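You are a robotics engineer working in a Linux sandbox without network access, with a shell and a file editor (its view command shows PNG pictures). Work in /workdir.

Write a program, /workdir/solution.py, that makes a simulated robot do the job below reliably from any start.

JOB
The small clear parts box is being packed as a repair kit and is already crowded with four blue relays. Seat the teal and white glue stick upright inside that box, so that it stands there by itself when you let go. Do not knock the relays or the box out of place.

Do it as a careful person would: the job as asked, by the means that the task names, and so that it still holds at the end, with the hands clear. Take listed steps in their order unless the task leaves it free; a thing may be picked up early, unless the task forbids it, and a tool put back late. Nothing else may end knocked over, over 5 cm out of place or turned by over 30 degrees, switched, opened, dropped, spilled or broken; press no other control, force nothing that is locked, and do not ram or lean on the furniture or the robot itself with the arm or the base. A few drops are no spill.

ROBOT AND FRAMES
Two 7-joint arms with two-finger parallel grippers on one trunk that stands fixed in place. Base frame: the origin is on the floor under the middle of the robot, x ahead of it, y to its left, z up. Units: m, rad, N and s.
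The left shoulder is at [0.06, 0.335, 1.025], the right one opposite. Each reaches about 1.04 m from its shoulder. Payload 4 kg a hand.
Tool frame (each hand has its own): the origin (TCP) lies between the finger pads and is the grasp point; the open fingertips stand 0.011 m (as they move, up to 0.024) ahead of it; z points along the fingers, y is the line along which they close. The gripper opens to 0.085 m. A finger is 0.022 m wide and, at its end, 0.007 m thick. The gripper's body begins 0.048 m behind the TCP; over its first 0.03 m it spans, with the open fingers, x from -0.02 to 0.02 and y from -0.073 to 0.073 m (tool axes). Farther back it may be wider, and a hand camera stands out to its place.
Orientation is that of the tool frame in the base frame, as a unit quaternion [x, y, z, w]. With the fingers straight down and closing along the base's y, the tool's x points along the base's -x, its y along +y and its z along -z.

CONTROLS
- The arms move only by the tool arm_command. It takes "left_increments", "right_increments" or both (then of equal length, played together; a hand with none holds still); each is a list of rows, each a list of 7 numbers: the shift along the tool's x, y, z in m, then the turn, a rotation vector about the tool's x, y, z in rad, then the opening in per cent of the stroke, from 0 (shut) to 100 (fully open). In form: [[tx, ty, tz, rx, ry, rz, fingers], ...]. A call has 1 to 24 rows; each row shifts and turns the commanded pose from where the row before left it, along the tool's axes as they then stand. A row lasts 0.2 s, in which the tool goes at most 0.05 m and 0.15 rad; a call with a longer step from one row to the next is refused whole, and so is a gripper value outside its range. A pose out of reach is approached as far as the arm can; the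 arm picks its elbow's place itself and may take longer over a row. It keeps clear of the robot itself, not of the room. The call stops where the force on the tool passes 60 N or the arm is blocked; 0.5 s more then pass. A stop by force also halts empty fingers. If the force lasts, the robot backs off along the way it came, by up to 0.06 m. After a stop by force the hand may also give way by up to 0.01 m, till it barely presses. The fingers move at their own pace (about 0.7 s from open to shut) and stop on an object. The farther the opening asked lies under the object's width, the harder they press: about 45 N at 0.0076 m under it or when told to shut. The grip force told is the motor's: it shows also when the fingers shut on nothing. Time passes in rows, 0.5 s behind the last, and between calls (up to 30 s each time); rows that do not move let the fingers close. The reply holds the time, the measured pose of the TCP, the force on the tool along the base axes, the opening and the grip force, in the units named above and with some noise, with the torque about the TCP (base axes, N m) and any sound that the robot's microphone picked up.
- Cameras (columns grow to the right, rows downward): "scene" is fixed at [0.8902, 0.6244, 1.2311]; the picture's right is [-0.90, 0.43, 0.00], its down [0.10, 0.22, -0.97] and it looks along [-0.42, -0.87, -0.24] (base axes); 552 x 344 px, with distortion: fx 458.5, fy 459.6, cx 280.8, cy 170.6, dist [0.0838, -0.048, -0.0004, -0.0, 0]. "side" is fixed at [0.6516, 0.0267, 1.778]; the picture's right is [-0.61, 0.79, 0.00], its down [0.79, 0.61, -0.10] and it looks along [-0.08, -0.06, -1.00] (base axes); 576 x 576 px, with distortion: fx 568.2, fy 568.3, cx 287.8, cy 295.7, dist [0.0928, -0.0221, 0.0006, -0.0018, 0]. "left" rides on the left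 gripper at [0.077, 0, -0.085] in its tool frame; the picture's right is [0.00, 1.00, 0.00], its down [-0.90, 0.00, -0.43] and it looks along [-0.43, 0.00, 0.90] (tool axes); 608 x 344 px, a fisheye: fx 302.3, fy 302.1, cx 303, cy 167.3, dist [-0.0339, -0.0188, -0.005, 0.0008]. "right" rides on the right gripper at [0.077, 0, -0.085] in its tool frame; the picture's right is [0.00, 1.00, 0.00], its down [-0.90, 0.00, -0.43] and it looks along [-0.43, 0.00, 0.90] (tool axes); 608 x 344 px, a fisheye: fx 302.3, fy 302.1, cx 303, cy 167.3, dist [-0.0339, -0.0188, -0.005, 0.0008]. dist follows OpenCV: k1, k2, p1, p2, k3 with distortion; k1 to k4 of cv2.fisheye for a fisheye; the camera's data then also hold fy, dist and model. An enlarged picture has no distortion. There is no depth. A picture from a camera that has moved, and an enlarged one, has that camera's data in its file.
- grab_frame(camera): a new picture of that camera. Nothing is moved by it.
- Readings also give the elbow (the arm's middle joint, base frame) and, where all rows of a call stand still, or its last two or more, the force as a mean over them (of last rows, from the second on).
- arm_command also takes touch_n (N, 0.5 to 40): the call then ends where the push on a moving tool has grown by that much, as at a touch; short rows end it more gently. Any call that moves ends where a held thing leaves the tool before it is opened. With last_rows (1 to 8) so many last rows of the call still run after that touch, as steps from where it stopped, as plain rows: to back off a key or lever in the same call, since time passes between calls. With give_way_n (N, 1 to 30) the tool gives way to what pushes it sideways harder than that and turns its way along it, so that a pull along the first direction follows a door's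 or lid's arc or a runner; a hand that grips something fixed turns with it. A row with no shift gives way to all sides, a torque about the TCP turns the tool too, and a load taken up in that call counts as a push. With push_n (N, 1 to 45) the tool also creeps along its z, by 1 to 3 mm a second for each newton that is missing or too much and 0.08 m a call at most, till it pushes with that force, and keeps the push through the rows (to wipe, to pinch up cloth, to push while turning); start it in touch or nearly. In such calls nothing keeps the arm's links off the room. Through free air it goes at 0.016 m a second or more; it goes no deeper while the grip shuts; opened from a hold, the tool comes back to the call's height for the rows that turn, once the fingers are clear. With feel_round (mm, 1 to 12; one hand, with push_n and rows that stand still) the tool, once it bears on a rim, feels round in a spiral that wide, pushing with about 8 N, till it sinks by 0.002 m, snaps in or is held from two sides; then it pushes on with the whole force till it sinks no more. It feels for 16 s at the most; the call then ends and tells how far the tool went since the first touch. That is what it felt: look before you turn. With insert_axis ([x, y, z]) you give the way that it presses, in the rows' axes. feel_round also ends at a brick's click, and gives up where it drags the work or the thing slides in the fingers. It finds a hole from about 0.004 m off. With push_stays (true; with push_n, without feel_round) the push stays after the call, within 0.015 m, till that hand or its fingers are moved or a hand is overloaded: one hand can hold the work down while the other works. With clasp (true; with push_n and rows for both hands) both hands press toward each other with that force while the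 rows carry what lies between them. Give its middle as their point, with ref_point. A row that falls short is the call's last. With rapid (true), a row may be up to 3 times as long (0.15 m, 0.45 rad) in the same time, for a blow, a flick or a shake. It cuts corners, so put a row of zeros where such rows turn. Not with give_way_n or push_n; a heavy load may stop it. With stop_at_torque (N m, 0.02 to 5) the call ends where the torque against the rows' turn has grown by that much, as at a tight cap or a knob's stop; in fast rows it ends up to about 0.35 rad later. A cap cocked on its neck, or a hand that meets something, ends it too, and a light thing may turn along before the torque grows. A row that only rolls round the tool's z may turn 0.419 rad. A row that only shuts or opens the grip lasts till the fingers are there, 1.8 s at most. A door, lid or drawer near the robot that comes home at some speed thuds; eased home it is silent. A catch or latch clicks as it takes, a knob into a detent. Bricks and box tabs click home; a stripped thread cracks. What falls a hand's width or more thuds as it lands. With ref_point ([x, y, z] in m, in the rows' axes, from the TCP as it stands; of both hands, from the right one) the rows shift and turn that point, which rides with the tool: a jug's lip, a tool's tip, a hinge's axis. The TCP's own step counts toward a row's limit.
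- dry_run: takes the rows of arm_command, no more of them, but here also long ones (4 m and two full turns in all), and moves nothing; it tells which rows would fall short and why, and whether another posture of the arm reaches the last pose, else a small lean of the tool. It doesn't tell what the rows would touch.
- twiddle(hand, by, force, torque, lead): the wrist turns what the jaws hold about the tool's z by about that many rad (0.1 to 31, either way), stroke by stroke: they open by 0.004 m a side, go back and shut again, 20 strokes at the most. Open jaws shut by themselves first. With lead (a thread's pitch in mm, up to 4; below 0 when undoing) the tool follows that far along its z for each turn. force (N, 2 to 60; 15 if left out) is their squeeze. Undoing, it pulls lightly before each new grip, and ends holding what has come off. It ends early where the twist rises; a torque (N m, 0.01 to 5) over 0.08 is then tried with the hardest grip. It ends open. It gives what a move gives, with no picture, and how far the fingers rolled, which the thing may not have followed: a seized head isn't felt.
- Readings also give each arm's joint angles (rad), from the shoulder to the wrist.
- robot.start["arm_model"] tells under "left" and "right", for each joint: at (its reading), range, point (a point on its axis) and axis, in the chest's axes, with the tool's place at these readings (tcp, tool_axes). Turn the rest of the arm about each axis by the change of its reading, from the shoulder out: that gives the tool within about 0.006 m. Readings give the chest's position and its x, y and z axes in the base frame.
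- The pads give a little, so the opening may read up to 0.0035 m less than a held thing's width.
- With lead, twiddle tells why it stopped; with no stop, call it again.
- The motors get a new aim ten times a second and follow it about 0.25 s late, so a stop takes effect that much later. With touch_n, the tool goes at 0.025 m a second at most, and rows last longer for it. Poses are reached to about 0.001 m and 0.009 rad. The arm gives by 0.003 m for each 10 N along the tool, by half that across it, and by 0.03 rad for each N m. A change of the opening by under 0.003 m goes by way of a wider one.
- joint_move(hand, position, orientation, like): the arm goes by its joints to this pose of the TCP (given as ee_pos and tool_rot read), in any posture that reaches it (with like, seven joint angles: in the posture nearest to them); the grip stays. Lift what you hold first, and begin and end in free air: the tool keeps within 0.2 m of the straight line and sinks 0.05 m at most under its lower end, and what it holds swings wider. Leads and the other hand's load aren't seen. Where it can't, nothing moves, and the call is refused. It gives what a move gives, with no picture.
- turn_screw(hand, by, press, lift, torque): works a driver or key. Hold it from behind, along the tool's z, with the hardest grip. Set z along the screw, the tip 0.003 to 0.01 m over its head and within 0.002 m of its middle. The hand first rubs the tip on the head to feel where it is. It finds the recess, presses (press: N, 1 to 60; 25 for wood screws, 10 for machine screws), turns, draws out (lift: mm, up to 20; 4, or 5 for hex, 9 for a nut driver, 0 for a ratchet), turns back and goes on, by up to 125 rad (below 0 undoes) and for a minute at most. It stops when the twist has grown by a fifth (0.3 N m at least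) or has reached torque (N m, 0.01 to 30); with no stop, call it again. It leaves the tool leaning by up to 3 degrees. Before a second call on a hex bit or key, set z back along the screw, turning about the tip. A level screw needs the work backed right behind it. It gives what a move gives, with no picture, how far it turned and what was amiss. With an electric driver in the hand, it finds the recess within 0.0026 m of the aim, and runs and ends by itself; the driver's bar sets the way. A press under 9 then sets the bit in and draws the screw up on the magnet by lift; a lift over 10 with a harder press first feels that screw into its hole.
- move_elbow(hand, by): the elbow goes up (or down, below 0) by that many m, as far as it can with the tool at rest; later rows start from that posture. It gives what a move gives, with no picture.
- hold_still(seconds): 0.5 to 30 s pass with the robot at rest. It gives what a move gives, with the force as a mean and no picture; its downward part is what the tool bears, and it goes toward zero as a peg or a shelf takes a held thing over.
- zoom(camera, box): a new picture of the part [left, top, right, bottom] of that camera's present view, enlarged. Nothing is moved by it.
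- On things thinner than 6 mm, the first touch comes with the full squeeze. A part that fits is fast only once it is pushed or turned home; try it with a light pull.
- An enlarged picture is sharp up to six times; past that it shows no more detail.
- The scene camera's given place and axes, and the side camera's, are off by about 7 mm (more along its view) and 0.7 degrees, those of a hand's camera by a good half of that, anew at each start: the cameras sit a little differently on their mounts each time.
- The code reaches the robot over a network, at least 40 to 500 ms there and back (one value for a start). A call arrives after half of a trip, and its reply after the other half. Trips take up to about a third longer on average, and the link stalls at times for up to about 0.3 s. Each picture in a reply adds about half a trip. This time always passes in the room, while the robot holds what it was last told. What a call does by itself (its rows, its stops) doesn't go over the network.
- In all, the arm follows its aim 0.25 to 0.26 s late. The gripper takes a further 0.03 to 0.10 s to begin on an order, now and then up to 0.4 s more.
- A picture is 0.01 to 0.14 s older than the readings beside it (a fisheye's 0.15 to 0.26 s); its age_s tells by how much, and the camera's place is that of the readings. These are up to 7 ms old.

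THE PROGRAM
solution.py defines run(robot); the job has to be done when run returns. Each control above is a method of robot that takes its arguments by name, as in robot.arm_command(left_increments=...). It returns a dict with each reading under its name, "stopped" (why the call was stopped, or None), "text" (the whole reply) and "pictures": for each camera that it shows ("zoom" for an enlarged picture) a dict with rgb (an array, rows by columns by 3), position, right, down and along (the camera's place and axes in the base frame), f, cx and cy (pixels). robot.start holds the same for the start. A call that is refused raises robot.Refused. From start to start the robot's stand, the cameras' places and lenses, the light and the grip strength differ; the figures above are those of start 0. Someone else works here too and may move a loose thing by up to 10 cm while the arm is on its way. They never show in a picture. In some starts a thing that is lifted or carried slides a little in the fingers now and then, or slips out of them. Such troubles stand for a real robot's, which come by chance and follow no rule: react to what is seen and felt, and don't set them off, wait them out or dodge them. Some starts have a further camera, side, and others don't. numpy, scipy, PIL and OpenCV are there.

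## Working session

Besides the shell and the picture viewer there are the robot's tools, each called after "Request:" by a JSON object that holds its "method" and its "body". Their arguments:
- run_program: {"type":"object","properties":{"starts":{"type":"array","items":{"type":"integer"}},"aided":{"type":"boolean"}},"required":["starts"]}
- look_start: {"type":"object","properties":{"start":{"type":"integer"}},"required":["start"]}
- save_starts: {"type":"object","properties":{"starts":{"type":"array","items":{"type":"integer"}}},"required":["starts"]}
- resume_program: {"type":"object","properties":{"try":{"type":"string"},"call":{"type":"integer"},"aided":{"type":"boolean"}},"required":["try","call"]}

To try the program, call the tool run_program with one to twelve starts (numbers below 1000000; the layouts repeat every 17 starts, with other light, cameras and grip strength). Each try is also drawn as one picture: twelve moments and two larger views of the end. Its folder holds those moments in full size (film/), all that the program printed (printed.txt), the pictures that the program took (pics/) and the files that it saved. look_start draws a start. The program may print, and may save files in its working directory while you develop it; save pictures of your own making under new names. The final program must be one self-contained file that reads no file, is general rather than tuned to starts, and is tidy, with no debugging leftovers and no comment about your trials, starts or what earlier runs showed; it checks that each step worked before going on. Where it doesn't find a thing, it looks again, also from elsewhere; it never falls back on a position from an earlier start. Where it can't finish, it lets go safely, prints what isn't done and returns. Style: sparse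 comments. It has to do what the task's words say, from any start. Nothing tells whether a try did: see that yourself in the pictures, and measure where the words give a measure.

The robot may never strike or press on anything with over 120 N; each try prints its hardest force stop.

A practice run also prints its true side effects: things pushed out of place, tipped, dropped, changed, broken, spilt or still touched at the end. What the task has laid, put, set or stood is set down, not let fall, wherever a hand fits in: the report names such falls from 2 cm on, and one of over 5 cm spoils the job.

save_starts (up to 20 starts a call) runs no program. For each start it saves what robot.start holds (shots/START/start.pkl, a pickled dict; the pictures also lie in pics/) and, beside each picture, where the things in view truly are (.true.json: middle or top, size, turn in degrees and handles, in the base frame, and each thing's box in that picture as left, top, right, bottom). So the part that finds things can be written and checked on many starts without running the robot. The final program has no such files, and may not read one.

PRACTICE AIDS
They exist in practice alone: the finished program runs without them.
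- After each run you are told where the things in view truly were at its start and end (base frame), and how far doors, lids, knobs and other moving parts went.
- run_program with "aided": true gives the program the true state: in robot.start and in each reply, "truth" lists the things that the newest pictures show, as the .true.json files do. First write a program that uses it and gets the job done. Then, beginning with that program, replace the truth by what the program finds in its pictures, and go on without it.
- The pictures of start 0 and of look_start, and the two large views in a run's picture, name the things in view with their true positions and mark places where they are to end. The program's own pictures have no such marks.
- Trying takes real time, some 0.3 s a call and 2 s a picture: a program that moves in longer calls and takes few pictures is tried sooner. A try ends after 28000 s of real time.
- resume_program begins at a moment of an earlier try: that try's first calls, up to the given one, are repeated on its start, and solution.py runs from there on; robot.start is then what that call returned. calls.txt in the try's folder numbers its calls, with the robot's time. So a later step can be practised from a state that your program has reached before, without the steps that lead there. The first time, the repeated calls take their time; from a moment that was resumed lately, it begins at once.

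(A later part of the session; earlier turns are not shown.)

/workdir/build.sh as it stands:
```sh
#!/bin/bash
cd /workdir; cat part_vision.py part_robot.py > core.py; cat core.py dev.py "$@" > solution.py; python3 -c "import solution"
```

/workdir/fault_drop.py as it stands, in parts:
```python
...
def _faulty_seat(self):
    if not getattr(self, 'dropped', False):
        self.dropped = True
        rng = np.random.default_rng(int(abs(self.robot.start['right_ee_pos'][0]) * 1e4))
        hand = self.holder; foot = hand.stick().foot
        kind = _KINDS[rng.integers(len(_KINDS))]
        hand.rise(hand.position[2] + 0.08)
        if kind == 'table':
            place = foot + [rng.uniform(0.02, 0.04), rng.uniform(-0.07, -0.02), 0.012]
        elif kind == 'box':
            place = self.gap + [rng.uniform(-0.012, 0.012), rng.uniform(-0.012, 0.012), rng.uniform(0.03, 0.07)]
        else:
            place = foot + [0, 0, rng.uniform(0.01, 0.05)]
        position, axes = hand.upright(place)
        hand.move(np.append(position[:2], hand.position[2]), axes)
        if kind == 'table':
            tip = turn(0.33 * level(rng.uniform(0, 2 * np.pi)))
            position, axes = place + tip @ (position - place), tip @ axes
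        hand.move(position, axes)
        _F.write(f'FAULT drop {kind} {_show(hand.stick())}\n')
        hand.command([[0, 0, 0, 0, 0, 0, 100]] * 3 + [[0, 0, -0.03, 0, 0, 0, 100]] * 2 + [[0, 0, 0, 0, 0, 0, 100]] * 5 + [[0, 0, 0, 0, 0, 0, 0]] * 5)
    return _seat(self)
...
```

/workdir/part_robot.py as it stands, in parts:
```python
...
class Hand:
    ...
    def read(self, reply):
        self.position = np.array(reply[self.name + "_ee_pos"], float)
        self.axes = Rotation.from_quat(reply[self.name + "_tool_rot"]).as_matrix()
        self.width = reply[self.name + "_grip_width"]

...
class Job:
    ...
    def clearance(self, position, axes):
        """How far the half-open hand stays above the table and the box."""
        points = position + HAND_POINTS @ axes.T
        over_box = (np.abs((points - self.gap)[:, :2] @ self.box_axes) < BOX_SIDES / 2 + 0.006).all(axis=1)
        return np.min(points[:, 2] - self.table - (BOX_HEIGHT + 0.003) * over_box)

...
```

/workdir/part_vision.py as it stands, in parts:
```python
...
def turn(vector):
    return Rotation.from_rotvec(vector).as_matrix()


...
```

```bash
cd /workdir && sed -i 's/^BITES, OVERLAPS = .*/BITES, OVERLAPS = (0.012, 0.016, 0.022, 0.03, 0.037, 0.05, 0.07, 0.085), (0.006, 0.009, 0.012, 0.018)/' part_vision.py && sed -i 's/(BOX_HEIGHT + 0.003) \* over_box/(BOX_HEIGHT + 0.002) * over_box/' part_robot.py && sed -i "s/^_KINDS = .*/_KINDS = ['table', 'box', 'path', 'path']/" fault_drop.py && python3 - <<'E'
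s=open('/workdir/fault_drop.py').read()
s=s.replace("            place = foot + [0, 0, rng.uniform(0.01, 0.05)]","            place = foot + rng.uniform(0.15, 0.7) * (self.gap - foot) + [0, 0, 0.075]")
s=s.replace("        if kind == 'table':\n            tip = turn(0.33 *","        if kind != 'box':\n            tip = turn((0.33 if kind == 'table' else 0.1) *")
open('/workdir/fault_drop.py','w').write(s)
E
./build.sh fault_drop.py; python3 /tmp/t2.py | cut -c1-76 | tail -6
```

```text
seen 4.53 left lean 1.8 yz 0.07 bite 0.074 clear 0.0002 qg [ 0.1  1.3 -0.8] 
0.7
seen 3.67 left lean 1.7 yz -0.0 bite 0.001 clear 0.0003 qg [ 0.1  0.7 -0.2] 
0.9
seen 1.51 right lean 1.4 yz -0.01 bite 0.011 clear -0.0002 qg [ 0.1  0.9 -0.
1.4
```

Request:
{"method": "run_program", "body": {"starts": [19,20,21,22,23,24], "aided": true}}

```text
start 19: the program ran to its end; ended at 376 s after 246 calls; force stops 0; side effects: none; picture: runs/016_start19/film.png
truly, at the start (base frame, m): glue stick middle [0.7, 0.02, 0.908], turned -90.0 degrees; clear parts box middle [0.82, -0.005, 0.885], turned -70.0 degrees; fn key middle [0.75, -0.211, 0.876], slid to -0.0 (shut 0.0, open 0.001); left ctrl key middle [0.757, -0.229, 0.876], slid to -0.0 (shut 0.0, open 0.001); left shift key middle [0.771, -0.215, 0.876], slid to -0.0 (shut 0.0, open 0.001); left alt key middle [0.765, -0.246, 0.876], slid to -0.0 (shut 0.0, open 0.001); caps key middle [0.785, -0.204, 0.876], slid to -0.0 (shut 0.0, open 0.001); menu key middle [0.773, -0.266, 0.876], slid to -0.0 (shut 0.0, open 0.001); z key middle [0.783, -0.244, 0.876], slid to -0.0 (shut 0.0, open 0.001)
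truly, at the end (base frame, m): glue stick middle [0.818, -0.004, 0.91], turned 42.0 degrees; clear parts box middle [0.819, -0.005, 0.885], turned -70.0 degrees; fn key middle [0.75, -0.211, 0.876], slid to -0.0 (shut 0.0, open 0.001); left ctrl key middle [0.757, -0.229, 0.876], slid to -0.0 (shut 0.0, open 0.001); left alt key middle [0.765, -0.246, 0.876], slid to -0.0 (shut 0.0, open 0.001); left shift key middle [0.771, -0.215, 0.876], slid to -0.0 (shut 0.0, open 0.001); menu key middle [0.773, -0.266, 0.876], slid to -0.0 (shut 0.0, open 0.001); z key middle [0.783, -0.244, 0.876], slid to -0.0 (shut 0.0, open 0.001); caps key middle [0.785, -0.204, 0.876], slid to -0.0 (shut 0.0, open 0.001); x key middle [0.79, -0.261, 0.876], slid to -0.0 (shut 0.0, open 0.001); a key middle [0.795, -0.228, 0.876], slid to -0.0 (shut 0.0, open 0.001); tab key middle [0.8, -0.195, 0.876], slid to -0.0 (shut 0.0, open 0.001); s key middle [0.802, -0.245, 0.876], slid to -0.0 (shut 0.0, open 0.001); c key middle [0.798, -0.278, 0.876], slid to -0.0 (shut 0.0, open 0.001); q key middle [0.809, -0.217, 0.876], slid to -0.0 (shut 0.0, open 0.001); d key middle [0.81, -0.263, 0.876], slid to -0.0 (shut 0.0, open 0.001)
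truly, parts that move: fn key slides from 0 (shut) to 1 (open) mm: -0 at the start, -0 to -0 on the way, -0 at the end; left ctrl key slides from 0 (shut) to 1 (open) mm: -0 at the start, -0 to -0 on the way, -0 at the end; left shift key slides from 0 (shut) to 1 (open) mm: -0 at the start, -0 to -0 on the way, -0 at the end; left alt key slides from 0 (shut) to 1 (open) mm: -0 at the start, -0 to -0 on the way, -0 at the end; caps key slides from 0 (shut) to 1 (open) mm: -0 at the start, -0 to -0 on the way, -0 at the end; menu key slides from 0 (shut) to 1 (open) mm: -0 at the start, -0 to -0 on the way, -0 at the end; z key slides from 0 (shut) to 1 (open) mm: -0 at the start, -0 to -0 on the way, -0 at the end; x key slides from 0 (shut) to 1 (open) mm: -0 at the start, -0 to -0 on the way, -0 at the end
The glue stick stands in the box.

start 20: the program ran to its end; ended at 352 s after 257 calls; force stops 0; side effects: none; picture: runs/016_start20/film.png
truly, at the start (base frame, m): glue stick middle [0.65, 0.02, 0.908], turned -90.0 degrees; clear parts box middle [0.77, -0.005, 0.885], turned -70.0 degrees; fn key middle [0.7, -0.211, 0.876], slid to -0.0 (shut 0.0, open 0.001); left ctrl key middle [0.707, -0.229, 0.876], slid to -0.0 (shut 0.0, open 0.001); left alt key middle [0.715, -0.246, 0.876], slid to -0.0 (shut 0.0, open 0.001); left shift key middle [0.721, -0.215, 0.876], slid to -0.0 (shut 0.0, open 0.001); menu key middle [0.723, -0.266, 0.876], slid to -0.0 (shut 0.0, open 0.001); caps key middle [0.735, -0.204, 0.876], slid to -0.0 (shut 0.0, open 0.001); z key middle [0.733, -0.244, 0.876], slid to -0.0 (shut 0.0, open 0.001); a key middle [0.745, -0.228, 0.876], slid to -0.0 (shut 0.0, open 0.001); tab key middle [0.75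, -0.195, 0.876], slid to -0.0 (shut 0.0, open 0.001); x key middle [0.74, -0.261, 0.876], slid to -0.0 (shut 0.0, open 0.001); blue relay middle [0.746, 0.002, 0.869], turned -90.0 degrees; s key middle [0.752, -0.245, 0.876], slid to -0.0 (shut 0.0, open 0.001); q key middle [0.759, -0.217, 0.876], slid to -0.0 (shut 0.0, open 0.001); c key middle [0.748, -0.278, 0.876], slid to -0.0 (shut 0.0, open 0.001)
truly, at the end (base frame, m): glue stick middle [0.768, -0.003, 0.91], turned -26.0 degrees; clear parts box middle [0.77, -0.006, 0.885], turned -70.0 degrees; fn key middle [0.7, -0.211, 0.876], slid to -0.0 (shut 0.0, open 0.001); left ctrl key middle [0.707, -0.229, 0.876], slid to -0.0 (shut 0.0, open 0.001); left alt key middle [0.715, -0.246, 0.876], slid to -0.0 (shut 0.0, open 0.001); left shift key middle [0.721, -0.215, 0.876], slid to -0.0 (shut 0.0, open 0.001); menu key middle [0.723, -0.266, 0.876], slid to -0.0 (shut 0.0, open 0.001); z key middle [0.733, -0.244, 0.876], slid to -0.0 (shut 0.0, open 0.001); caps key middle [0.735, -0.204, 0.876], slid to -0.0 (shut 0.0, open 0.001); a key middle [0.745, -0.228, 0.876], slid to -0.0 (shut 0.0, open 0.001); x key middle [0.74, -0.261, 0.876], slid to -0.0 (shut 0.0, open 0.001); tab key middle [0.75, -0.195, 0.876], slid to -0.0 (shut 0.0, open 0.001); s key middle [0.752, -0.245, 0.876], slid to -0.0 (shut 0.0, open 0.001); c key middle [0.748, -0.278, 0.876], slid to -0.0 (shut 0.0, open 0.001); q key middle [0.759, -0.217, 0.876], slid to -0.0 (shut 0.0, open 0.001); d key middle [0.76, -0.263, 0.876], slid to -0.0 (shut 0.0, open 0.001)
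truly, parts that move: fn key slides from 0 (shut) to 1 (open) mm: -0 at the start, -0 to -0 on the way, -0 at the end; left ctrl key slides from 0 (shut) to 1 (open) mm: -0 at the start, -0 to -0 on the way, -0 at the end; left alt key slides from 0 (shut) to 1 (open) mm: -0 at the start, -0 to -0 on the way, -0 at the end; left shift key slides from 0 (shut) to 1 (open) mm: -0 at the start, -0 to -0 on the way, -0 at the end; menu key slides from 0 (shut) to 1 (open) mm: -0 at the start, -0 to -0 on the way, -0 at the end; caps key slides from 0 (shut) to 1 (open) mm: -0 at the start, -0 to -0 on the way, -0 at the end; z key slides from 0 (shut) to 1 (open) mm: -0 at the start, -0 to -0 on the way, -0 at the end; a key slides from 0 (shut) to 1 (open) mm: -0 at the start, -0 to -0 on the way, -0 at the end
The glue stick stands in the box.

start 21: the program ran to its end; ended at 611 s after 345 calls; force stops 0; side effects: none; picture: runs/016_start21/film.png
truly, at the start (base frame, m): glue stick middle [0.75, 0.02, 0.908], turned -90.0 degrees; clear parts box middle [0.87, -0.005, 0.885], turned -70.0 degrees
truly, at the end (base frame, m): glue stick middle [0.868, -0.004, 0.91], turned -152.0 degrees; clear parts box middle [0.869, -0.005, 0.885], turned -70.0 degrees; fn key middle [0.8, -0.211, 0.876], slid to -0.0 (shut 0.0, open 0.001); left ctrl key middle [0.807, -0.229, 0.876], slid to -0.0 (shut 0.0, open 0.001); left alt key middle [0.815, -0.246, 0.876], slid to -0.0 (shut 0.0, open 0.001); left shift key middle [0.821, -0.215, 0.876], slid to -0.0 (shut 0.0, open 0.001); menu key middle [0.823, -0.266, 0.876], slid to -0.0 (shut 0.0, open 0.001); z key middle [0.833, -0.244, 0.876], slid to -0.0 (shut 0.0, open 0.001); caps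 key middle [0.835, -0.204, 0.876], slid to -0.0 (shut 0.0, open 0.001); x key middle [0.84, -0.261, 0.876], slid to -0.0 (shut 0.0, open 0.001); a key middle [0.845, -0.228, 0.876], slid to -0.0 (shut 0.0, open 0.001); tab key middle [0.85, -0.195, 0.876], slid to -0.0 (shut 0.0, open 0.001); s key middle [0.852, -0.245, 0.876], slid to -0.0 (shut 0.0, open 0.001); c key middle [0.848, -0.278, 0.876], slid to -0.0 (shut 0.0, open 0.001); q key middle [0.859, -0.217, 0.876], slid to -0.0 (shut 0.0, open 0.001); d key middle [0.86, -0.263, 0.876], slid to -0.0 (shut 0.0, open 0.001)
truly, parts that move: fn key slides from 0 (shut) to 1 (open) mm: -0 at the start, -0 to -0 on the way, -0 at the end; left ctrl key slides from 0 (shut) to 1 (open) mm: -0 at the start, -0 to -0 on the way, -0 at the end; left alt key slides from 0 (shut) to 1 (open) mm: -0 at the start, -0 to -0 on the way, -0 at the end; left shift key slides from 0 (shut) to 1 (open) mm: -0 at the start, -0 to -0 on the way, -0 at the end; menu key slides from 0 (shut) to 1 (open) mm: -0 at the start, -0 to -0 on the way, -0 at the end; z key slides from 0 (shut) to 1 (open) mm: -0 at the start, -0 to -0 on the way, -0 at the end; caps key slides from 0 (shut) to 1 (open) mm: -0 at the start, -0 to -0 on the way, -0 at the end; x key slides from 0 (shut) to 1 (open) mm: -0 at the start, -0 to -0 on the way, -0 at the end
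The glue stick stands in the box.

start 22: the program ran to its end; ended at 183 s after 120 calls; force stops 0; side effects: glue stick tipped; glue stick on the floor; picture: runs/016_start22/film.png
truly, at the start (base frame, m): glue stick middle [0.7, 0.02, 0.908], turned -90.0 degrees; clear parts box middle [0.82, -0.005, 0.885], turned -70.0 degrees
truly, at the end (base frame, m): glue stick middle [0.657, -0.214, 0.013], turned 50.0 degrees; clear parts box middle [0.821, -0.005, 0.885], turned -70.0 degrees; fn key middle [0.75, -0.211, 0.876], slid to -0.0 (shut 0.0, open 0.001); left ctrl key middle [0.757, -0.229, 0.876], slid to -0.0 (shut 0.0, open 0.001); left alt key middle [0.765, -0.246, 0.876], slid to -0.0 (shut 0.0, open 0.001); left shift key middle [0.771, -0.215, 0.876], slid to -0.0 (shut 0.0, open 0.001); menu key middle [0.773, -0.266, 0.876], slid to -0.0 (shut 0.0, open 0.001); z key middle [0.783, -0.244, 0.876], slid to -0.0 (shut 0.0, open 0.001); caps key middle [0.785, -0.204, 0.876], slid to -0.0 (shut 0.0, open 0.001); x key middle [0.79, -0.261, 0.876], slid to -0.0 (shut 0.0, open 0.001); a key middle [0.795, -0.228, 0.876], slid to -0.0 (shut 0.0, open 0.001); tab key middle [0.8, -0.195, 0.876], slid to -0.0 (shut 0.0, open 0.001); s key middle [0.802, -0.245, 0.876], slid to -0.0 (shut 0.0, open 0.001); c key middle [0.798, -0.278, 0.876], slid to -0.0 (shut 0.0, open 0.001); q key middle [0.809, -0.217, 0.876], slid to -0.0 (shut 0.0, open 0.001); d key middle [0.81, -0.263, 0.876], slid to -0.0 (shut 0.0, open 0.001)
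truly, parts that move: fn key slides from 0 (shut) to 1 (open) mm: -0 at the start, -0 to -0 on the way, -0 at the end; left ctrl key slides from 0 (shut) to 1 (open) mm: -0 at the start, -0 to -0 on the way, -0 at the end; left alt key slides from 0 (shut) to 1 (open) mm: -0 at the start, -0 to -0 on the way, -0 at the end; left shift key slides from 0 (shut) to 1 (open) mm: -0 at the start, -0 to -0 on the way, -0 at the end; menu key slides from 0 (shut) to 1 (open) mm: -0 at the start, -0 to -0 on the way, -0 at the end; z key slides from 0 (shut) to 1 (open) mm: -0 at the start, -0 to -0 on the way, -0 at the end; caps key slides from 0 (shut) to 1 (open) mm: -0 at the start, -0 to -0 on the way, -0 at the end; x key slides from 0 (shut) to 1 (open) mm: -0 at the start, -0 to -0 on the way, -0 at the end
Not done: the glue stick does not stand in the box: the glue stick was not found

start 23: the program ran to its end; ended at 177 s after 106 calls; force stops 0; side effects: none; picture: runs/016_start23/film.png
truly, at the start (base frame, m): glue stick middle [0.65, 0.02, 0.908], turned -90.0 degrees; clear parts box middle [0.77, -0.005, 0.885], turned -70.0 degrees; fn key middle [0.7, -0.211, 0.876], slid to -0.0 (shut 0.0, open 0.001); left ctrl key middle [0.707, -0.229, 0.876], slid to -0.0 (shut 0.0, open 0.001); left shift key middle [0.721, -0.215, 0.876], slid to -0.0 (shut 0.0, open 0.001); left alt key middle [0.715, -0.246, 0.876], slid to -0.0 (shut 0.0, open 0.001); caps key middle [0.735, -0.204, 0.876], slid to -0.0 (shut 0.0, open 0.001); menu key middle [0.723, -0.266, 0.876], slid to -0.0 (shut 0.0, open 0.001); z key middle [0.733, -0.244, 0.876], slid to -0.0 (shut 0.0, open 0.001); a key middle [0.745, -0.228, 0.876], slid to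 -0.0 (shut 0.0, open 0.001); tab key middle [0.75, -0.195, 0.876], slid to -0.0 (shut 0.0, open 0.001); x key middle [0.74, -0.261, 0.876], slid to -0.0 (shut 0.0, open 0.001); s key middle [0.752, -0.245, 0.876], slid to -0.0 (shut 0.0, open 0.001); q key middle [0.759, -0.217, 0.876], slid to -0.0 (shut 0.0, open 0.001); backtick key middle [0.764, -0.184, 0.876], slid to -0.0 (shut 0.0, open 0.001); c key middle [0.748, -0.278, 0.876], slid to -0.0 (shut 0.0, open 0.001)
truly, at the end (base frame, m): glue stick middle [0.767, -0.005, 0.91], turned -101.0 degrees; clear parts box middle [0.77, -0.005, 0.885], turned -70.0 degrees; fn key middle [0.7, -0.211, 0.876], slid to -0.0 (shut 0.0, open 0.001); left ctrl key middle [0.707, -0.229, 0.876], slid to -0.0 (shut 0.0, open 0.001); left alt key middle [0.715, -0.246, 0.876], slid to -0.0 (shut 0.0, open 0.001); left shift key middle [0.721, -0.215, 0.876], slid to -0.0 (shut 0.0, open 0.001); menu key middle [0.723, -0.266, 0.876], slid to -0.0 (shut 0.0, open 0.001); z key middle [0.733, -0.244, 0.876], slid to -0.0 (shut 0.0, open 0.001); caps key middle [0.735, -0.204, 0.876], slid to -0.0 (shut 0.0, open 0.001); a key middle [0.745, -0.228, 0.876], slid to -0.0 (shut 0.0, open 0.001); x key middle [0.74, -0.261, 0.876], slid to -0.0 (shut 0.0, open 0.001); tab key middle [0.75, -0.195, 0.876], slid to -0.0 (shut 0.0, open 0.001); s key middle [0.752, -0.245, 0.876], slid to -0.0 (shut 0.0, open 0.001); c key middle [0.748, -0.278, 0.876], slid to -0.0 (shut 0.0, open 0.001); q key middle [0.759, -0.217, 0.876], slid to -0.0 (shut 0.0, open 0.001); d key middle [0.76, -0.263, 0.876], slid to -0.0 (shut 0.0, open 0.001)
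truly, parts that move: fn key slides from 0 (shut) to 1 (open) mm: -0 at the start, -0 to -0 on the way, -0 at the end; left ctrl key slides from 0 (shut) to 1 (open) mm: -0 at the start, -0 to -0 on the way, -0 at the end; left shift key slides from 0 (shut) to 1 (open) mm: -0 at the start, -0 to -0 on the way, -0 at the end; left alt key slides from 0 (shut) to 1 (open) mm: -0 at the start, -0 to -0 on the way, -0 at the end; caps key slides from 0 (shut) to 1 (open) mm: -0 at the start, -0 to -0 on the way, -0 at the end; menu key slides from 0 (shut) to 1 (open) mm: -0 at the start, -0 to -0 on the way, -0 at the end; z key slides from 0 (shut) to 1 (open) mm: -0 at the start, -0 to -0 on the way, -0 at the end; a key slides from 0 (shut) to 1 (open) mm: -0 at the start, -0 to -0 on the way, -0 at the end
The glue stick stands in the box.

start 24: the program ran to its end; ended at 401 s after 239 calls; force stops 0; side effects: none; picture: runs/016_start24/film.png
truly, at the start (base frame, m): glue stick middle [0.75, 0.02, 0.908], turned -90.0 degrees; clear parts box middle [0.87, -0.005, 0.885], turned -70.0 degrees; fn key middle [0.8, -0.211, 0.876], slid to -0.0 (shut 0.0, open 0.001); left ctrl key middle [0.807, -0.228, 0.876], slid to -0.0 (shut 0.0, open 0.001); left alt key middle [0.815, -0.246, 0.876], slid to -0.0 (shut 0.0, open 0.001); left shift key middle [0.821, -0.215, 0.876], slid to -0.0 (shut 0.0, open 0.001)
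truly, at the end (base frame, m): glue stick middle [0.868, -0.003, 0.91], turned 50.0 degrees; clear parts box middle [0.87, -0.005, 0.885], turned -70.0 degrees; fn key middle [0.8, -0.211, 0.876], slid to -0.0 (shut 0.0, open 0.001); left ctrl key middle [0.807, -0.228, 0.876], slid to -0.0 (shut 0.0, open 0.001); left alt key middle [0.815, -0.246, 0.876], slid to -0.0 (shut 0.0, open 0.001); left shift key middle [0.821, -0.215, 0.876], slid to -0.0 (shut 0.0, open 0.001); menu key middle [0.823, -0.266, 0.876], slid to -0.0 (shut 0.0, open 0.001); z key middle [0.833, -0.243, 0.876], slid to -0.0 (shut 0.0, open 0.001); caps key middle [0.835, -0.204, 0.876], slid to -0.0 (shut 0.0, open 0.001); x key middle [0.84, -0.261, 0.876], slid to -0.0 (shut 0.0, open 0.001); a key middle [0.845, -0.228, 0.876], slid to -0.0 (shut 0.0, open 0.001); tab key middle [0.85, -0.195, 0.876], slid to -0.0 (shut 0.0, open 0.001); s key middle [0.853, -0.245, 0.876], slid to -0.0 (shut 0.0, open 0.001); c key middle [0.848, -0.278, 0.876], slid to -0.0 (shut 0.0, open 0.001); q key middle [0.859, -0.217, 0.876], slid to -0.0 (shut 0.0, open 0.001); d key middle [0.86, -0.263, 0.876], slid to -0.0 (shut 0.0, open 0.001)
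truly, parts that move: fn key slides from 0 (shut) to 1 (open) mm: -0 at the start, -0 to -0 on the way, -0 at the end; left ctrl key slides from 0 (shut) to 1 (open) mm: -0 at the start, -0 to -0 on the way, -0 at the end; left alt key slides from 0 (shut) to 1 (open) mm: -0 at the start, -0 to -0 on the way, -0 at the end; left shift key slides from 0 (shut) to 1 (open) mm: -0 at the start, -0 to -0 on the way, -0 at the end; menu key slides from 0 (shut) to 1 (open) mm: -0 at the start, -0 to -0 on the way, -0 at the end; z key slides from 0 (shut) to 1 (open) mm: -0 at the start, -0 to -0 on the way, -0 at the end; caps key slides from 0 (shut) to 1 (open) mm: -0 at the start, -0 to -0 on the way, -0 at the end; x key slides from 0 (shut) to 1 (open) mm: -0 at the start, -0 to -0 on the way, -0 at the end
The glue stick stands in the box.
```

```bash
cd /workdir && ./build.sh && cp core.py solution.py && wc solution.py && sed -n 1,420p solution.py
```

```text
  794  4200 37224 solution.py
"""Stands the glue stick in the gap between the four relays in the clear parts box.

The right hand carries the stick while the left hand's camera watches from the side.
Both hand cameras are first calibrated on the relays, as the gap is a close fit.
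"""
import contextlib
import itertools

import cv2
import numpy as np
from scipy.optimize import least_squares
from scipy.spatial import Delaunay
from scipy.spatial.transform import Rotation

UP = np.array([0.0, 0.0, 1.0])

RELAY_SIZE, RELAY_BEVEL = np.array([0.0188, 0.0148, 0.015]), 0.001
BOX_SIDES, BOX_HEIGHT, BOX_FLOOR = np.array([0.09, 0.07]), 0.05, 0.002
STICK_LENGTH, STICK_RADIUS = 0.0966, 0.012
CAP_LENGTH, CAP_RADIUS, CAP_BEVEL = 0.0372, 0.0123, 0.003
RING_HEIGHTS = (0.0152, 0.019)
# Colour, spread and root of the area by which a thing is spotted from afar.
RELAYS_PATCH, CAP_PATCH = ("blue", 0.035, 0.04), ("teal", 0.008, 0.028)

HAND_LENGTH, WRIST_REACH = 0.31, 0.715
HALF_OPEN = 52
# Slices through the half-open hand and its camera, in tool axes: least and most x, half width, z.
HAND_SLICES = [(-0.011, 0.011, 0.029, 0.023), (-0.011, 0.011, 0.038, 0.0), (-0.015, 0.015, 0.055, -0.025),
               (-0.02, 0.02, 0.073, -0.048), (-0.04, 0.1, 0.045, -0.075), (-0.045, 0.1, 0.045, -0.12),
               (-0.05, 0.05, 0.05, -0.2)]
HAND_POINTS = np.array([(x, y, z) for low, high, half, z in HAND_SLICES
                        for x in np.linspace(low, high, 3) for y in np.linspace(-half, half, 7)])

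GRASP_LEAN, GRASP_DEPTH = 1.05, 0.019
# How far the fingertips may reach down a fallen stick, and past its axis.
BITES, OVERLAPS = (0.012, 0.016, 0.022, 0.03, 0.037, 0.05, 0.07, 0.085), (0.006, 0.009, 0.012, 0.018)
CARRY_HEIGHT, HOVER_HEIGHT = BOX_HEIGHT + 0.025, RELAY_SIZE[2] + 0.005

# Sideways offset and lean of the hands for a look over the whole bench.
OVERVIEWS = [(0.22, 1.0), (0.13, 0.65), (0.33, 0.85)]
# Heading offset, lean, roll, distance and pitch of each hand's looks at the relays.
SURVEY_VIEWS = [(0, 1.15, 0, 0.37, 0.1), (0.3, 0.9, 0.5, 0.29, 0.15),
                (-0.2, 0.9, -0.5, 0.29, 0.15), (0, 0.9, 0, 0.28, 0.25)]
# Heading and lean of the watching hand.
SIDE_VIEWS = [(-1.25, 1.05), (-1.5, 0.9), (-1.05, 1.15)]


class Unfinished(Exception):
    """The job cannot be carried on."""


class Slipped(Exception):
    """The stick is no longer in the fingers."""


# Geometry

def unit(vector):
    return vector / np.linalg.norm(vector, axis=-1, keepdims=True)


def turn(vector):
    return Rotation.from_rotvec(vector).as_matrix()


def across(axis):
    first = unit(np.cross(axis, np.eye(3)[np.argmin(np.abs(axis))]))
    return np.array([first, np.cross(axis, first)])


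def level(heading):
    return np.array([np.cos(heading), np.sin(heading), 0.0])


def posture(heading, lean, roll=0.0):
    """Tool axes with the fingers leaning from straight down to the heading, camera on top."""
    z = np.sin(lean) * level(heading) - np.cos(lean) * UP
    x = np.cos(lean) * level(heading) + np.sin(lean) * UP
    return np.c_[x, np.cross(z, x), z] @ turn(UP * roll)


def hull(points):
    return points[cv2.convexHull(points.astype(np.float32), returnPoints=False)[:, 0]]


def signed_distance(points, polygon):
    """Distance from each point to the polygon's edge, negative inside."""
    sx, sy = (np.roll(polygon, -1, axis=0) - polygon).T
    dx, dy = points[:, :1] - polygon[:, 0], points[:, 1:] - polygon[:, 1]
    along = np.clip((dx * sx + dy * sy) / (sx ** 2 + sy ** 2 + 1e-18), 0, 1)
    distance = np.sqrt(((dx - along * sx) ** 2 + (dy - along * sy) ** 2).min(axis=1))
    crossed = ((dy >= 0) != (dy >= sy)) & ((dx * sy < dy * sx) == (sy > 0))
    return np.where(crossed.sum(axis=1) % 2, -distance, distance)


def soften(distances, scale):
    """Residuals in which distances beyond the scale count little."""
    return np.sign(distances) * np.sqrt(0.1 * np.log1p((distances / scale) ** 2))


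def solve(residuals, start):
    step = least_squares(lambda x: residuals(start + x), 0 * start, x_scale=0.001, max_nfev=15, ftol=1e-4)
    return start + step.x


# Pictures

class View:
    """A picture and its camera's pose. Image points are undistorted: x/z and y/z."""

    def __init__(self, picture, camera):
        self.picture, self.camera = picture, camera
        self.origin = self.given_origin = np.array(picture["position"], float)
        self.axes = self.given_axes = np.array([picture[k] for k in ("right", "down", "along")], float).T
        self.rgb = cv2.GaussianBlur(picture["rgb"].astype(np.float32), (0, 0), 0.7)
        self.blobs = {colour: self.find_blobs(mask) for colour, mask in self.masks().items()}

    def correct(self, mount):
        self.origin = self.given_origin + self.given_axes @ mount[:3]
        self.axes = self.given_axes @ turn(mount[3:])
        return self

    def project(self, points):
        local = (points - self.origin) @ self.axes
        return local[..., :2] / np.maximum(local[..., 2:], 1e-3)

    def depth(self, point):
        return (point - self.origin) @ self.axes[:, 2]

    def ray(self, point):
        return unit(self.axes @ np.append(point, 1.0))

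    def undistort(self, pixels):
        lens = self.picture
        points = (pixels - [lens["cx"], lens["cy"]]) / [lens["f"], lens.get("fy", lens["f"])]
        if lens.get("dist") is None:
            return points
        model = cv2.fisheye if lens.get("model") == "fisheye" else cv2
        return model.undistortPoints(points[:, None], np.eye(3), np.array(lens["dist"], float))[:, 0]

    def masks(self):
        sample = self.rgb[::4, ::4].reshape(-1, 3) + 1
        sample = sample[sample[:, 1] >= np.median(sample[:, 1])]
        cast = np.clip(np.median(sample / sample[:, 1:2], axis=0), [0.95, 1, 0.75], [1.25, 1, 1.05])
        red, green, blue = np.log(self.rgb / cast + 30).transpose(2, 0, 1)
        greenness, blueness = green - red, blue - green
        bluish = blueness > 0.75 * greenness
        return {"blue": bluish & (blueness > 0.15) & (greenness > 0.03),
                "teal": ~bluish & (greenness > 0.1) & (self.rgb[..., 0] < 170)}

    def find_blobs(self, mask):
        contours, _ = cv2.findContours(mask.astype(np.uint8), cv2.RETR_EXTERNAL, cv2.CHAIN_APPROX_NONE)
        return [Blob(self, contour[:, 0]) for contour in contours if cv2.contourArea(contour) >= 10]

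    def edges(self, colour, centre, radius):
        """Points, about 0.6 mm apart, on the outlines of this colour in a ball round the centre."""
        found = [blob.edge() for blob in self.blobs[colour]
                 if blob.miss(centre) < radius and blob.width(centre) < 1.5 * radius]
        stride = round(0.00055 * self.picture["f"] / max(self.depth(centre), 0.05))
        return np.vstack(found + [np.zeros((0, 2))])[::max(stride, 1)]


class Blob:
    def __init__(self, view, contour):
        self.view, self.contour = view, contour
        moments = cv2.moments((1000 * view.undistort(contour.astype(float))).astype(np.float32))
        self.middle = np.array([moments["m10"], moments["m01"]]) / (1000 * moments["m00"] + 1e-9)
        self.angle = np.sqrt(moments["m00"] / (1 + self.middle @ self.middle) ** 1.5) / 1000

    def ray(self):
        return self.view.ray(self.middle)

    def at_height(self, height):
        origin, ray = self.view.origin, self.ray()
        return origin + ray * (height - origin[2]) / ray[2]

    def miss(self, point):
        offset, ray = point - self.view.origin, self.ray()
        return np.linalg.norm(offset - ray * max(offset @ ray, 0))

    def width(self, point):
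        return self.angle * np.linalg.norm(point - self.view.origin)

    def edge(self):
        """The contour, moved to the steepest colour step near it, less the picture's border."""
        contour, rgb = self.contour, self.view.rgb
        tangent = np.roll(contour, -3, axis=0) - np.roll(contour, 3, axis=0)
        normal = unit(tangent[:, ::-1] * [-1, 1] + 1e-6)
        steps = np.linspace(-4, 4, 17)
        probes = (contour[:, None] + normal[:, None] * steps[:, None]).astype(np.float32)
        profile = cv2.remap(rgb, probes, None, cv2.INTER_LINEAR, borderMode=cv2.BORDER_REPLICATE)
        slope = np.linalg.norm(profile[:, 2:] - profile[:, :-2], axis=2)
        weight = np.maximum(slope - 0.7 * slope.max(axis=1, keepdims=True), 1e-6)
        pixels = contour + normal * (weight @ steps[1:-1] / weight.sum(axis=1))[:, None]
        inside = ((contour > 2) & (contour < np.array(rgb.shape[1::-1]) - 3)).all(axis=1)
        return self.view.undistort(pixels)[inside]


def crossing(blobs):
    """The point nearest to the rays through the blobs."""
    normals = [np.eye(3) - np.outer(blob.ray(), blob.ray()) for blob in blobs]
    return np.linalg.lstsq(sum(normals), sum(n @ b.view.origin for n, b in zip(normals, blobs)), rcond=None)[0]


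def spot(views, colour, radius, width):
    """Places in reach where several views show about width**2 of this colour, best first."""
    def members(view, point):
        slack = radius + 0.015 * np.linalg.norm(point - view.origin)
        return [b for b in sized[view] if b.miss(point) < slack and b.width(point) > width / 5]

    def score(point):
        areas = np.array([sum(b.width(point) ** 2 for b in members(view, point)) for view in views])
        return np.exp(-np.log(areas / width ** 2 + 1e-9) ** 2).sum()

    sized = {view: sorted(view.blobs[colour], key=lambda b: -b.angle)[:25] for view in views}
    found = []
    for first, second in itertools.combinations(views, 2):
        for pair in itertools.product(sized[first], sized[second]):
            point = crossing(pair)
            if (0.2 < point[0] < 1.15 and abs(point[1]) < 0.8 and 0.5 < point[2] < 1.2
                    and all(b.miss(point) < 0.012 and width / 5 < b.width(point) < 1.5 * width for b in pair)):
                found.append((score(point), point))
    places = []
    for value, point in sorted(found, key=lambda item: -item[0]):
        if value > 1.0:
            place = crossing([blob for view in views for blob in members(view, point)])
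            if all(np.linalg.norm(place - other) > 0.06 for other in places):
                places.append(place)
    return places


# The relays: one row of x, y, z and yaw each

def relay_distances(view, points, relays):
    """Metres from the image points to the outline of each relay."""
    corners = np.array(list(itertools.product((-1, 1), repeat=3))) * (RELAY_SIZE / 2 - RELAY_BEVEL)
    return np.array([signed_distance(points, hull(view.project(r[:3] + corners @ turn(UP * r[3]).T)))
                     * view.depth(r[:3]) - RELAY_BEVEL for r in relays])


def relay_blobs(view, centre):
    """The four relays as separate patches, or nothing."""
    blobs = [b for b in view.blobs["blue"] if b.miss(centre) < 0.06 and 0.011 < b.width(centre) < 0.03]
    return blobs if len(blobs) == 4 else None


def guess_relays(views, centre):
    """Rough poses from the views that show all four relays apart; None without two such views."""
    groups = [group for group in (relay_blobs(view, centre) for view in views) if group]
    if len(groups) < 2:
        return None

    def layout(group):
        points = np.array([blob.at_height(centre[2]) for blob in group])
        return points - points.mean(axis=0)

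    groups.sort(key=lambda group: group[0].ray()[2])
    steepest = layout(groups[0])
    groups = [min(itertools.permutations(group), key=lambda g: np.abs(layout(g) - steepest).sum())
              for group in groups]
    centre = np.mean([crossing(blobs) for blobs in zip(*groups)], axis=0)

    def yaw(blob):
        points, place = blob.edge(), blob.at_height(centre[2])
        return min(np.arange(0, np.pi, 0.1),
                   key=lambda angle: np.abs(relay_distances(blob.view, points, [np.append(place, angle)])).sum())

    return np.c_[centre + layout(groups[0]), [yaw(blob) for blob in groups[0]]]


def fit_relays(views, relays, cameras):
    """Fits the relays and the cameras' mounts to the outlines. Gives relays, mounts and misfit."""
    points = [view.edges("blue", relays[:, :3].mean(axis=0), 0.055) for view in views]

    def unpack(x):
        shifts = np.c_[x[0:4], x[4:8], np.full(4, x[12]), 100 * x[8:12]]
        return relays + shifts, dict(zip(cameras, x[13:].reshape(-1, 6) * [1, 1, 1, 2, 2, 2]))

    def distances(x):
        poses, mounts = unpack(x)
        return [relay_distances(view.correct(mounts[view.camera]), seen, poses).min(axis=0)
                for view, seen in zip(views, points)]

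    x = np.zeros(13 + 6 * len(cameras))
    for scale in (0.006, 0.0015, 0.0004):
        x = solve(lambda x: np.concatenate([soften(d, scale) for d in distances(x)]
                                           + [x[13:] / 0.004 * np.sqrt(0.0004 / scale)]), x)
    return *unpack(x), np.percentile([np.median(np.abs(d)) if len(d) > 20 else 1 for d in distances(x)], 75)


def widest_gap(relays):
    """Middle, on the box's floor, and radius of the largest free circle amid the relays."""
    steps = np.arange(-0.03, 0.03, 0.0002)
    grid = relays[:, :2].mean(axis=0) + np.stack(np.meshgrid(steps, steps), axis=-1).reshape(-1, 2)
    grid = grid[Delaunay(relays[:, :2], qhull_options="QJ").find_simplex(grid) >= 0]
    room = np.array([np.linalg.norm(np.maximum(np.abs((grid - r[:2]) @ turn(UP * r[3])[:2, :2])
                                               - RELAY_SIZE[:2] / 2, 0), axis=1) for r in relays])
    best = np.argmin(np.exp(-room / 0.0005).sum(axis=0))
    return np.append(grid[best], relays[0, 2] - RELAY_SIZE[2] / 2), room[:, best].min()


# The glue stick

class Stick:
    def __init__(self, top, axis):
        self.top, self.axis = top, unit(axis)
        self.cap = top - self.axis * GRASP_DEPTH
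        self.foot = top - self.axis * STICK_LENGTH
        self.middle = (self.top + self.foot) / 2
        self.tilt = np.arccos(np.clip(self.axis[2], -1, 1))

    def cap_distances(self, view, points):
        angles = np.linspace(0, 2 * np.pi, 32, endpoint=False)
        circle = np.c_[np.cos(angles), np.sin(angles)] @ across(self.axis)
        profile = [(CAP_RADIUS - CAP_BEVEL * (1 - np.cos(a)), CAP_BEVEL * (1 - np.sin(a)))
                   for a in np.linspace(0, np.pi / 2, 4)] + [(CAP_RADIUS, CAP_LENGTH)]
        surface = np.vstack([self.top - self.axis * drop + circle * radius for radius, drop in profile])
        return signed_distance(points, hull(view.project(surface))) * view.depth(self.top)

    def ring_distances(self, view, points):
        sideways = np.cross(self.axis, view.origin - self.foot)
        limit = np.arccos(STICK_RADIUS / max(np.linalg.norm(sideways), STICK_RADIUS))
        angles, sideways = np.linspace(-limit, limit, 13)[:, None], unit(sideways)
        arc = self.foot + STICK_RADIUS * (np.cos(angles) * np.cross(sideways, self.axis)
                                          + np.sin(angles) * sideways)
        band = np.vstack([arc + self.axis * RING_HEIGHTS[0], arc[::-1] + self.axis * RING_HEIGHTS[1]])
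        return signed_distance(points, view.project(band)) * view.depth(self.foot)

    def distances(self, view, points):
        cap = self.cap_distances(view, points)
        if abs(unit(view.origin - self.foot) @ self.axis) > 0.9:
            return cap
        ring = self.ring_distances(view, points)
        return np.where(np.abs(ring) < np.abs(cap), ring, cap)

    def is_shown(self, view):
        return np.sum(np.abs(self.cap_distances(view, view.edges("teal", self.cap, 0.04))) < 0.002) > 70


def fit_stick(views, near):
    """The stick as it stands, leans or lies about this place; None if the views don't agree on one."""
    caps = [max(view.blobs["teal"], key=lambda b: b.angle * (b.miss(near) < 0.05), default=None) for view in views]
    if not all(cap and cap.miss(near) < 0.05 for cap in caps):
        return None
    cap = crossing(caps)
    points = [view.edges("teal", cap, 0.1) for view in views]
    if min(map(len, points)) < 40:
        return None

    def residuals(stick, scale):
        return np.concatenate([soften(stick.distances(v, p), scale) for v, p in zip(views, points)])

    def refine(stick):
        def moved(x):
            return Stick(stick.top + x[:3], stick.axis + x[3:] @ across(stick.axis) / STICK_LENGTH)
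        x = np.zeros(5)
        for scale in (0.002, 0.0005):
            x = solve(lambda x: residuals(moved(x), scale), x)
        return moved(x)

    axes = [UP] + [np.cos(rise) * level(heading) + np.sin(rise) * UP
                   for rise in (0, 0.4, 0.8, 1.2) for heading in np.arange(0, 2 * np.pi, 0.2)]
    guesses = sorted((Stick(cap + axis * CAP_LENGTH / 2, axis) for axis in axes),
                     key=lambda stick: np.sum(residuals(stick, 0.003) ** 2))
    stick = min(map(refine, guesses[:4]), key=lambda stick: np.sum(residuals(stick, 0.0005) ** 2))
    agreed = [np.mean(np.abs(stick.distances(v, p)) < 0.001) for v, p in zip(views, points)]
    return stick if min(agreed) > 0.25 and max(agreed) > 0.45 and all(map(stick.is_shown, views)) else None


def fit_held_stick(views, expected, pinch, relays):
    """The stick in fingers that close along `pinch`, placed relative to the relays in the same views.

    Each camera may shift a little, which takes up what its calibration has left over.
    None unless the holding hand's view shows the cap, and the side view the ring and every relay.
    """
    origins = [view.origin for view in views]
    forward = unit(np.cross(pinch, expected.axis))
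    teal = [view.edges("teal", expected.middle, 0.075) for view in views]
    blue = [view.edges("blue", relays[:, :3].mean(axis=0), 0.045) for view in views]

    def pose(x):
        for view, origin, shift in zip(views, origins, x[4:].reshape(-1, 3)):
            view.origin = origin + shift
        return Stick(expected.top + x[:3], np.cross(forward, pinch) + forward * x[3] / STICK_LENGTH)

    def residuals(x, scale):
        stick = pose(x)
        groups = [stick.distances(view, points) for view, points in zip(views, teal)]
        groups += [relay_distances(view, points, relays).min(axis=0) for view, points in zip(views, blue)]
        return np.append(soften(np.concatenate(groups), scale), x[4:] / 0.0007 * 0.0004 / scale)

    def matches(distances):
        return np.sum(np.abs(distances) < 0.0007, axis=-1).min()

    x = solve(lambda x: residuals(x, 0.003), np.zeros(4 + 3 * len(views)))
    swings = [np.r_[x[:3], swing, x[4:]] for swing in np.arange(-0.06, 0.06, 0.003)]
    x = min(swings, key=lambda x: np.sum(residuals(x, 0.002) ** 2))
    for scale in (0.001, 0.0004):
        x = solve(lambda x: residuals(x, scale), x)
    stick = pose(x)
    shown = (matches(stick.cap_distances(views[0], teal[0])) > 60
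             and matches(stick.ring_distances(views[1], teal[1])) > 25
             and matches(relay_distances(views[1], blue[1], relays)) > 18)
    return stick if shown else None


# The robot

class Hand:
    def __init__(self, robot, name):
        self.robot, self.name = robot, name
        self.side = 1 if name == "left" else -1
        self.shoulder = np.array([0.06, 0.335 * self.side, 1.025])
        self.read(robot.start)
        self.aim, self.opening = (self.position, self.axes), 100.0
        self.lens = robot.start["pictures"][name]
        view = View(self.lens, name)
        self.camera_place = (view.origin - self.position) @ self.axes
        self.camera_axes = self.axes.T @ view.axes
        self.mount = np.zeros(6)
```

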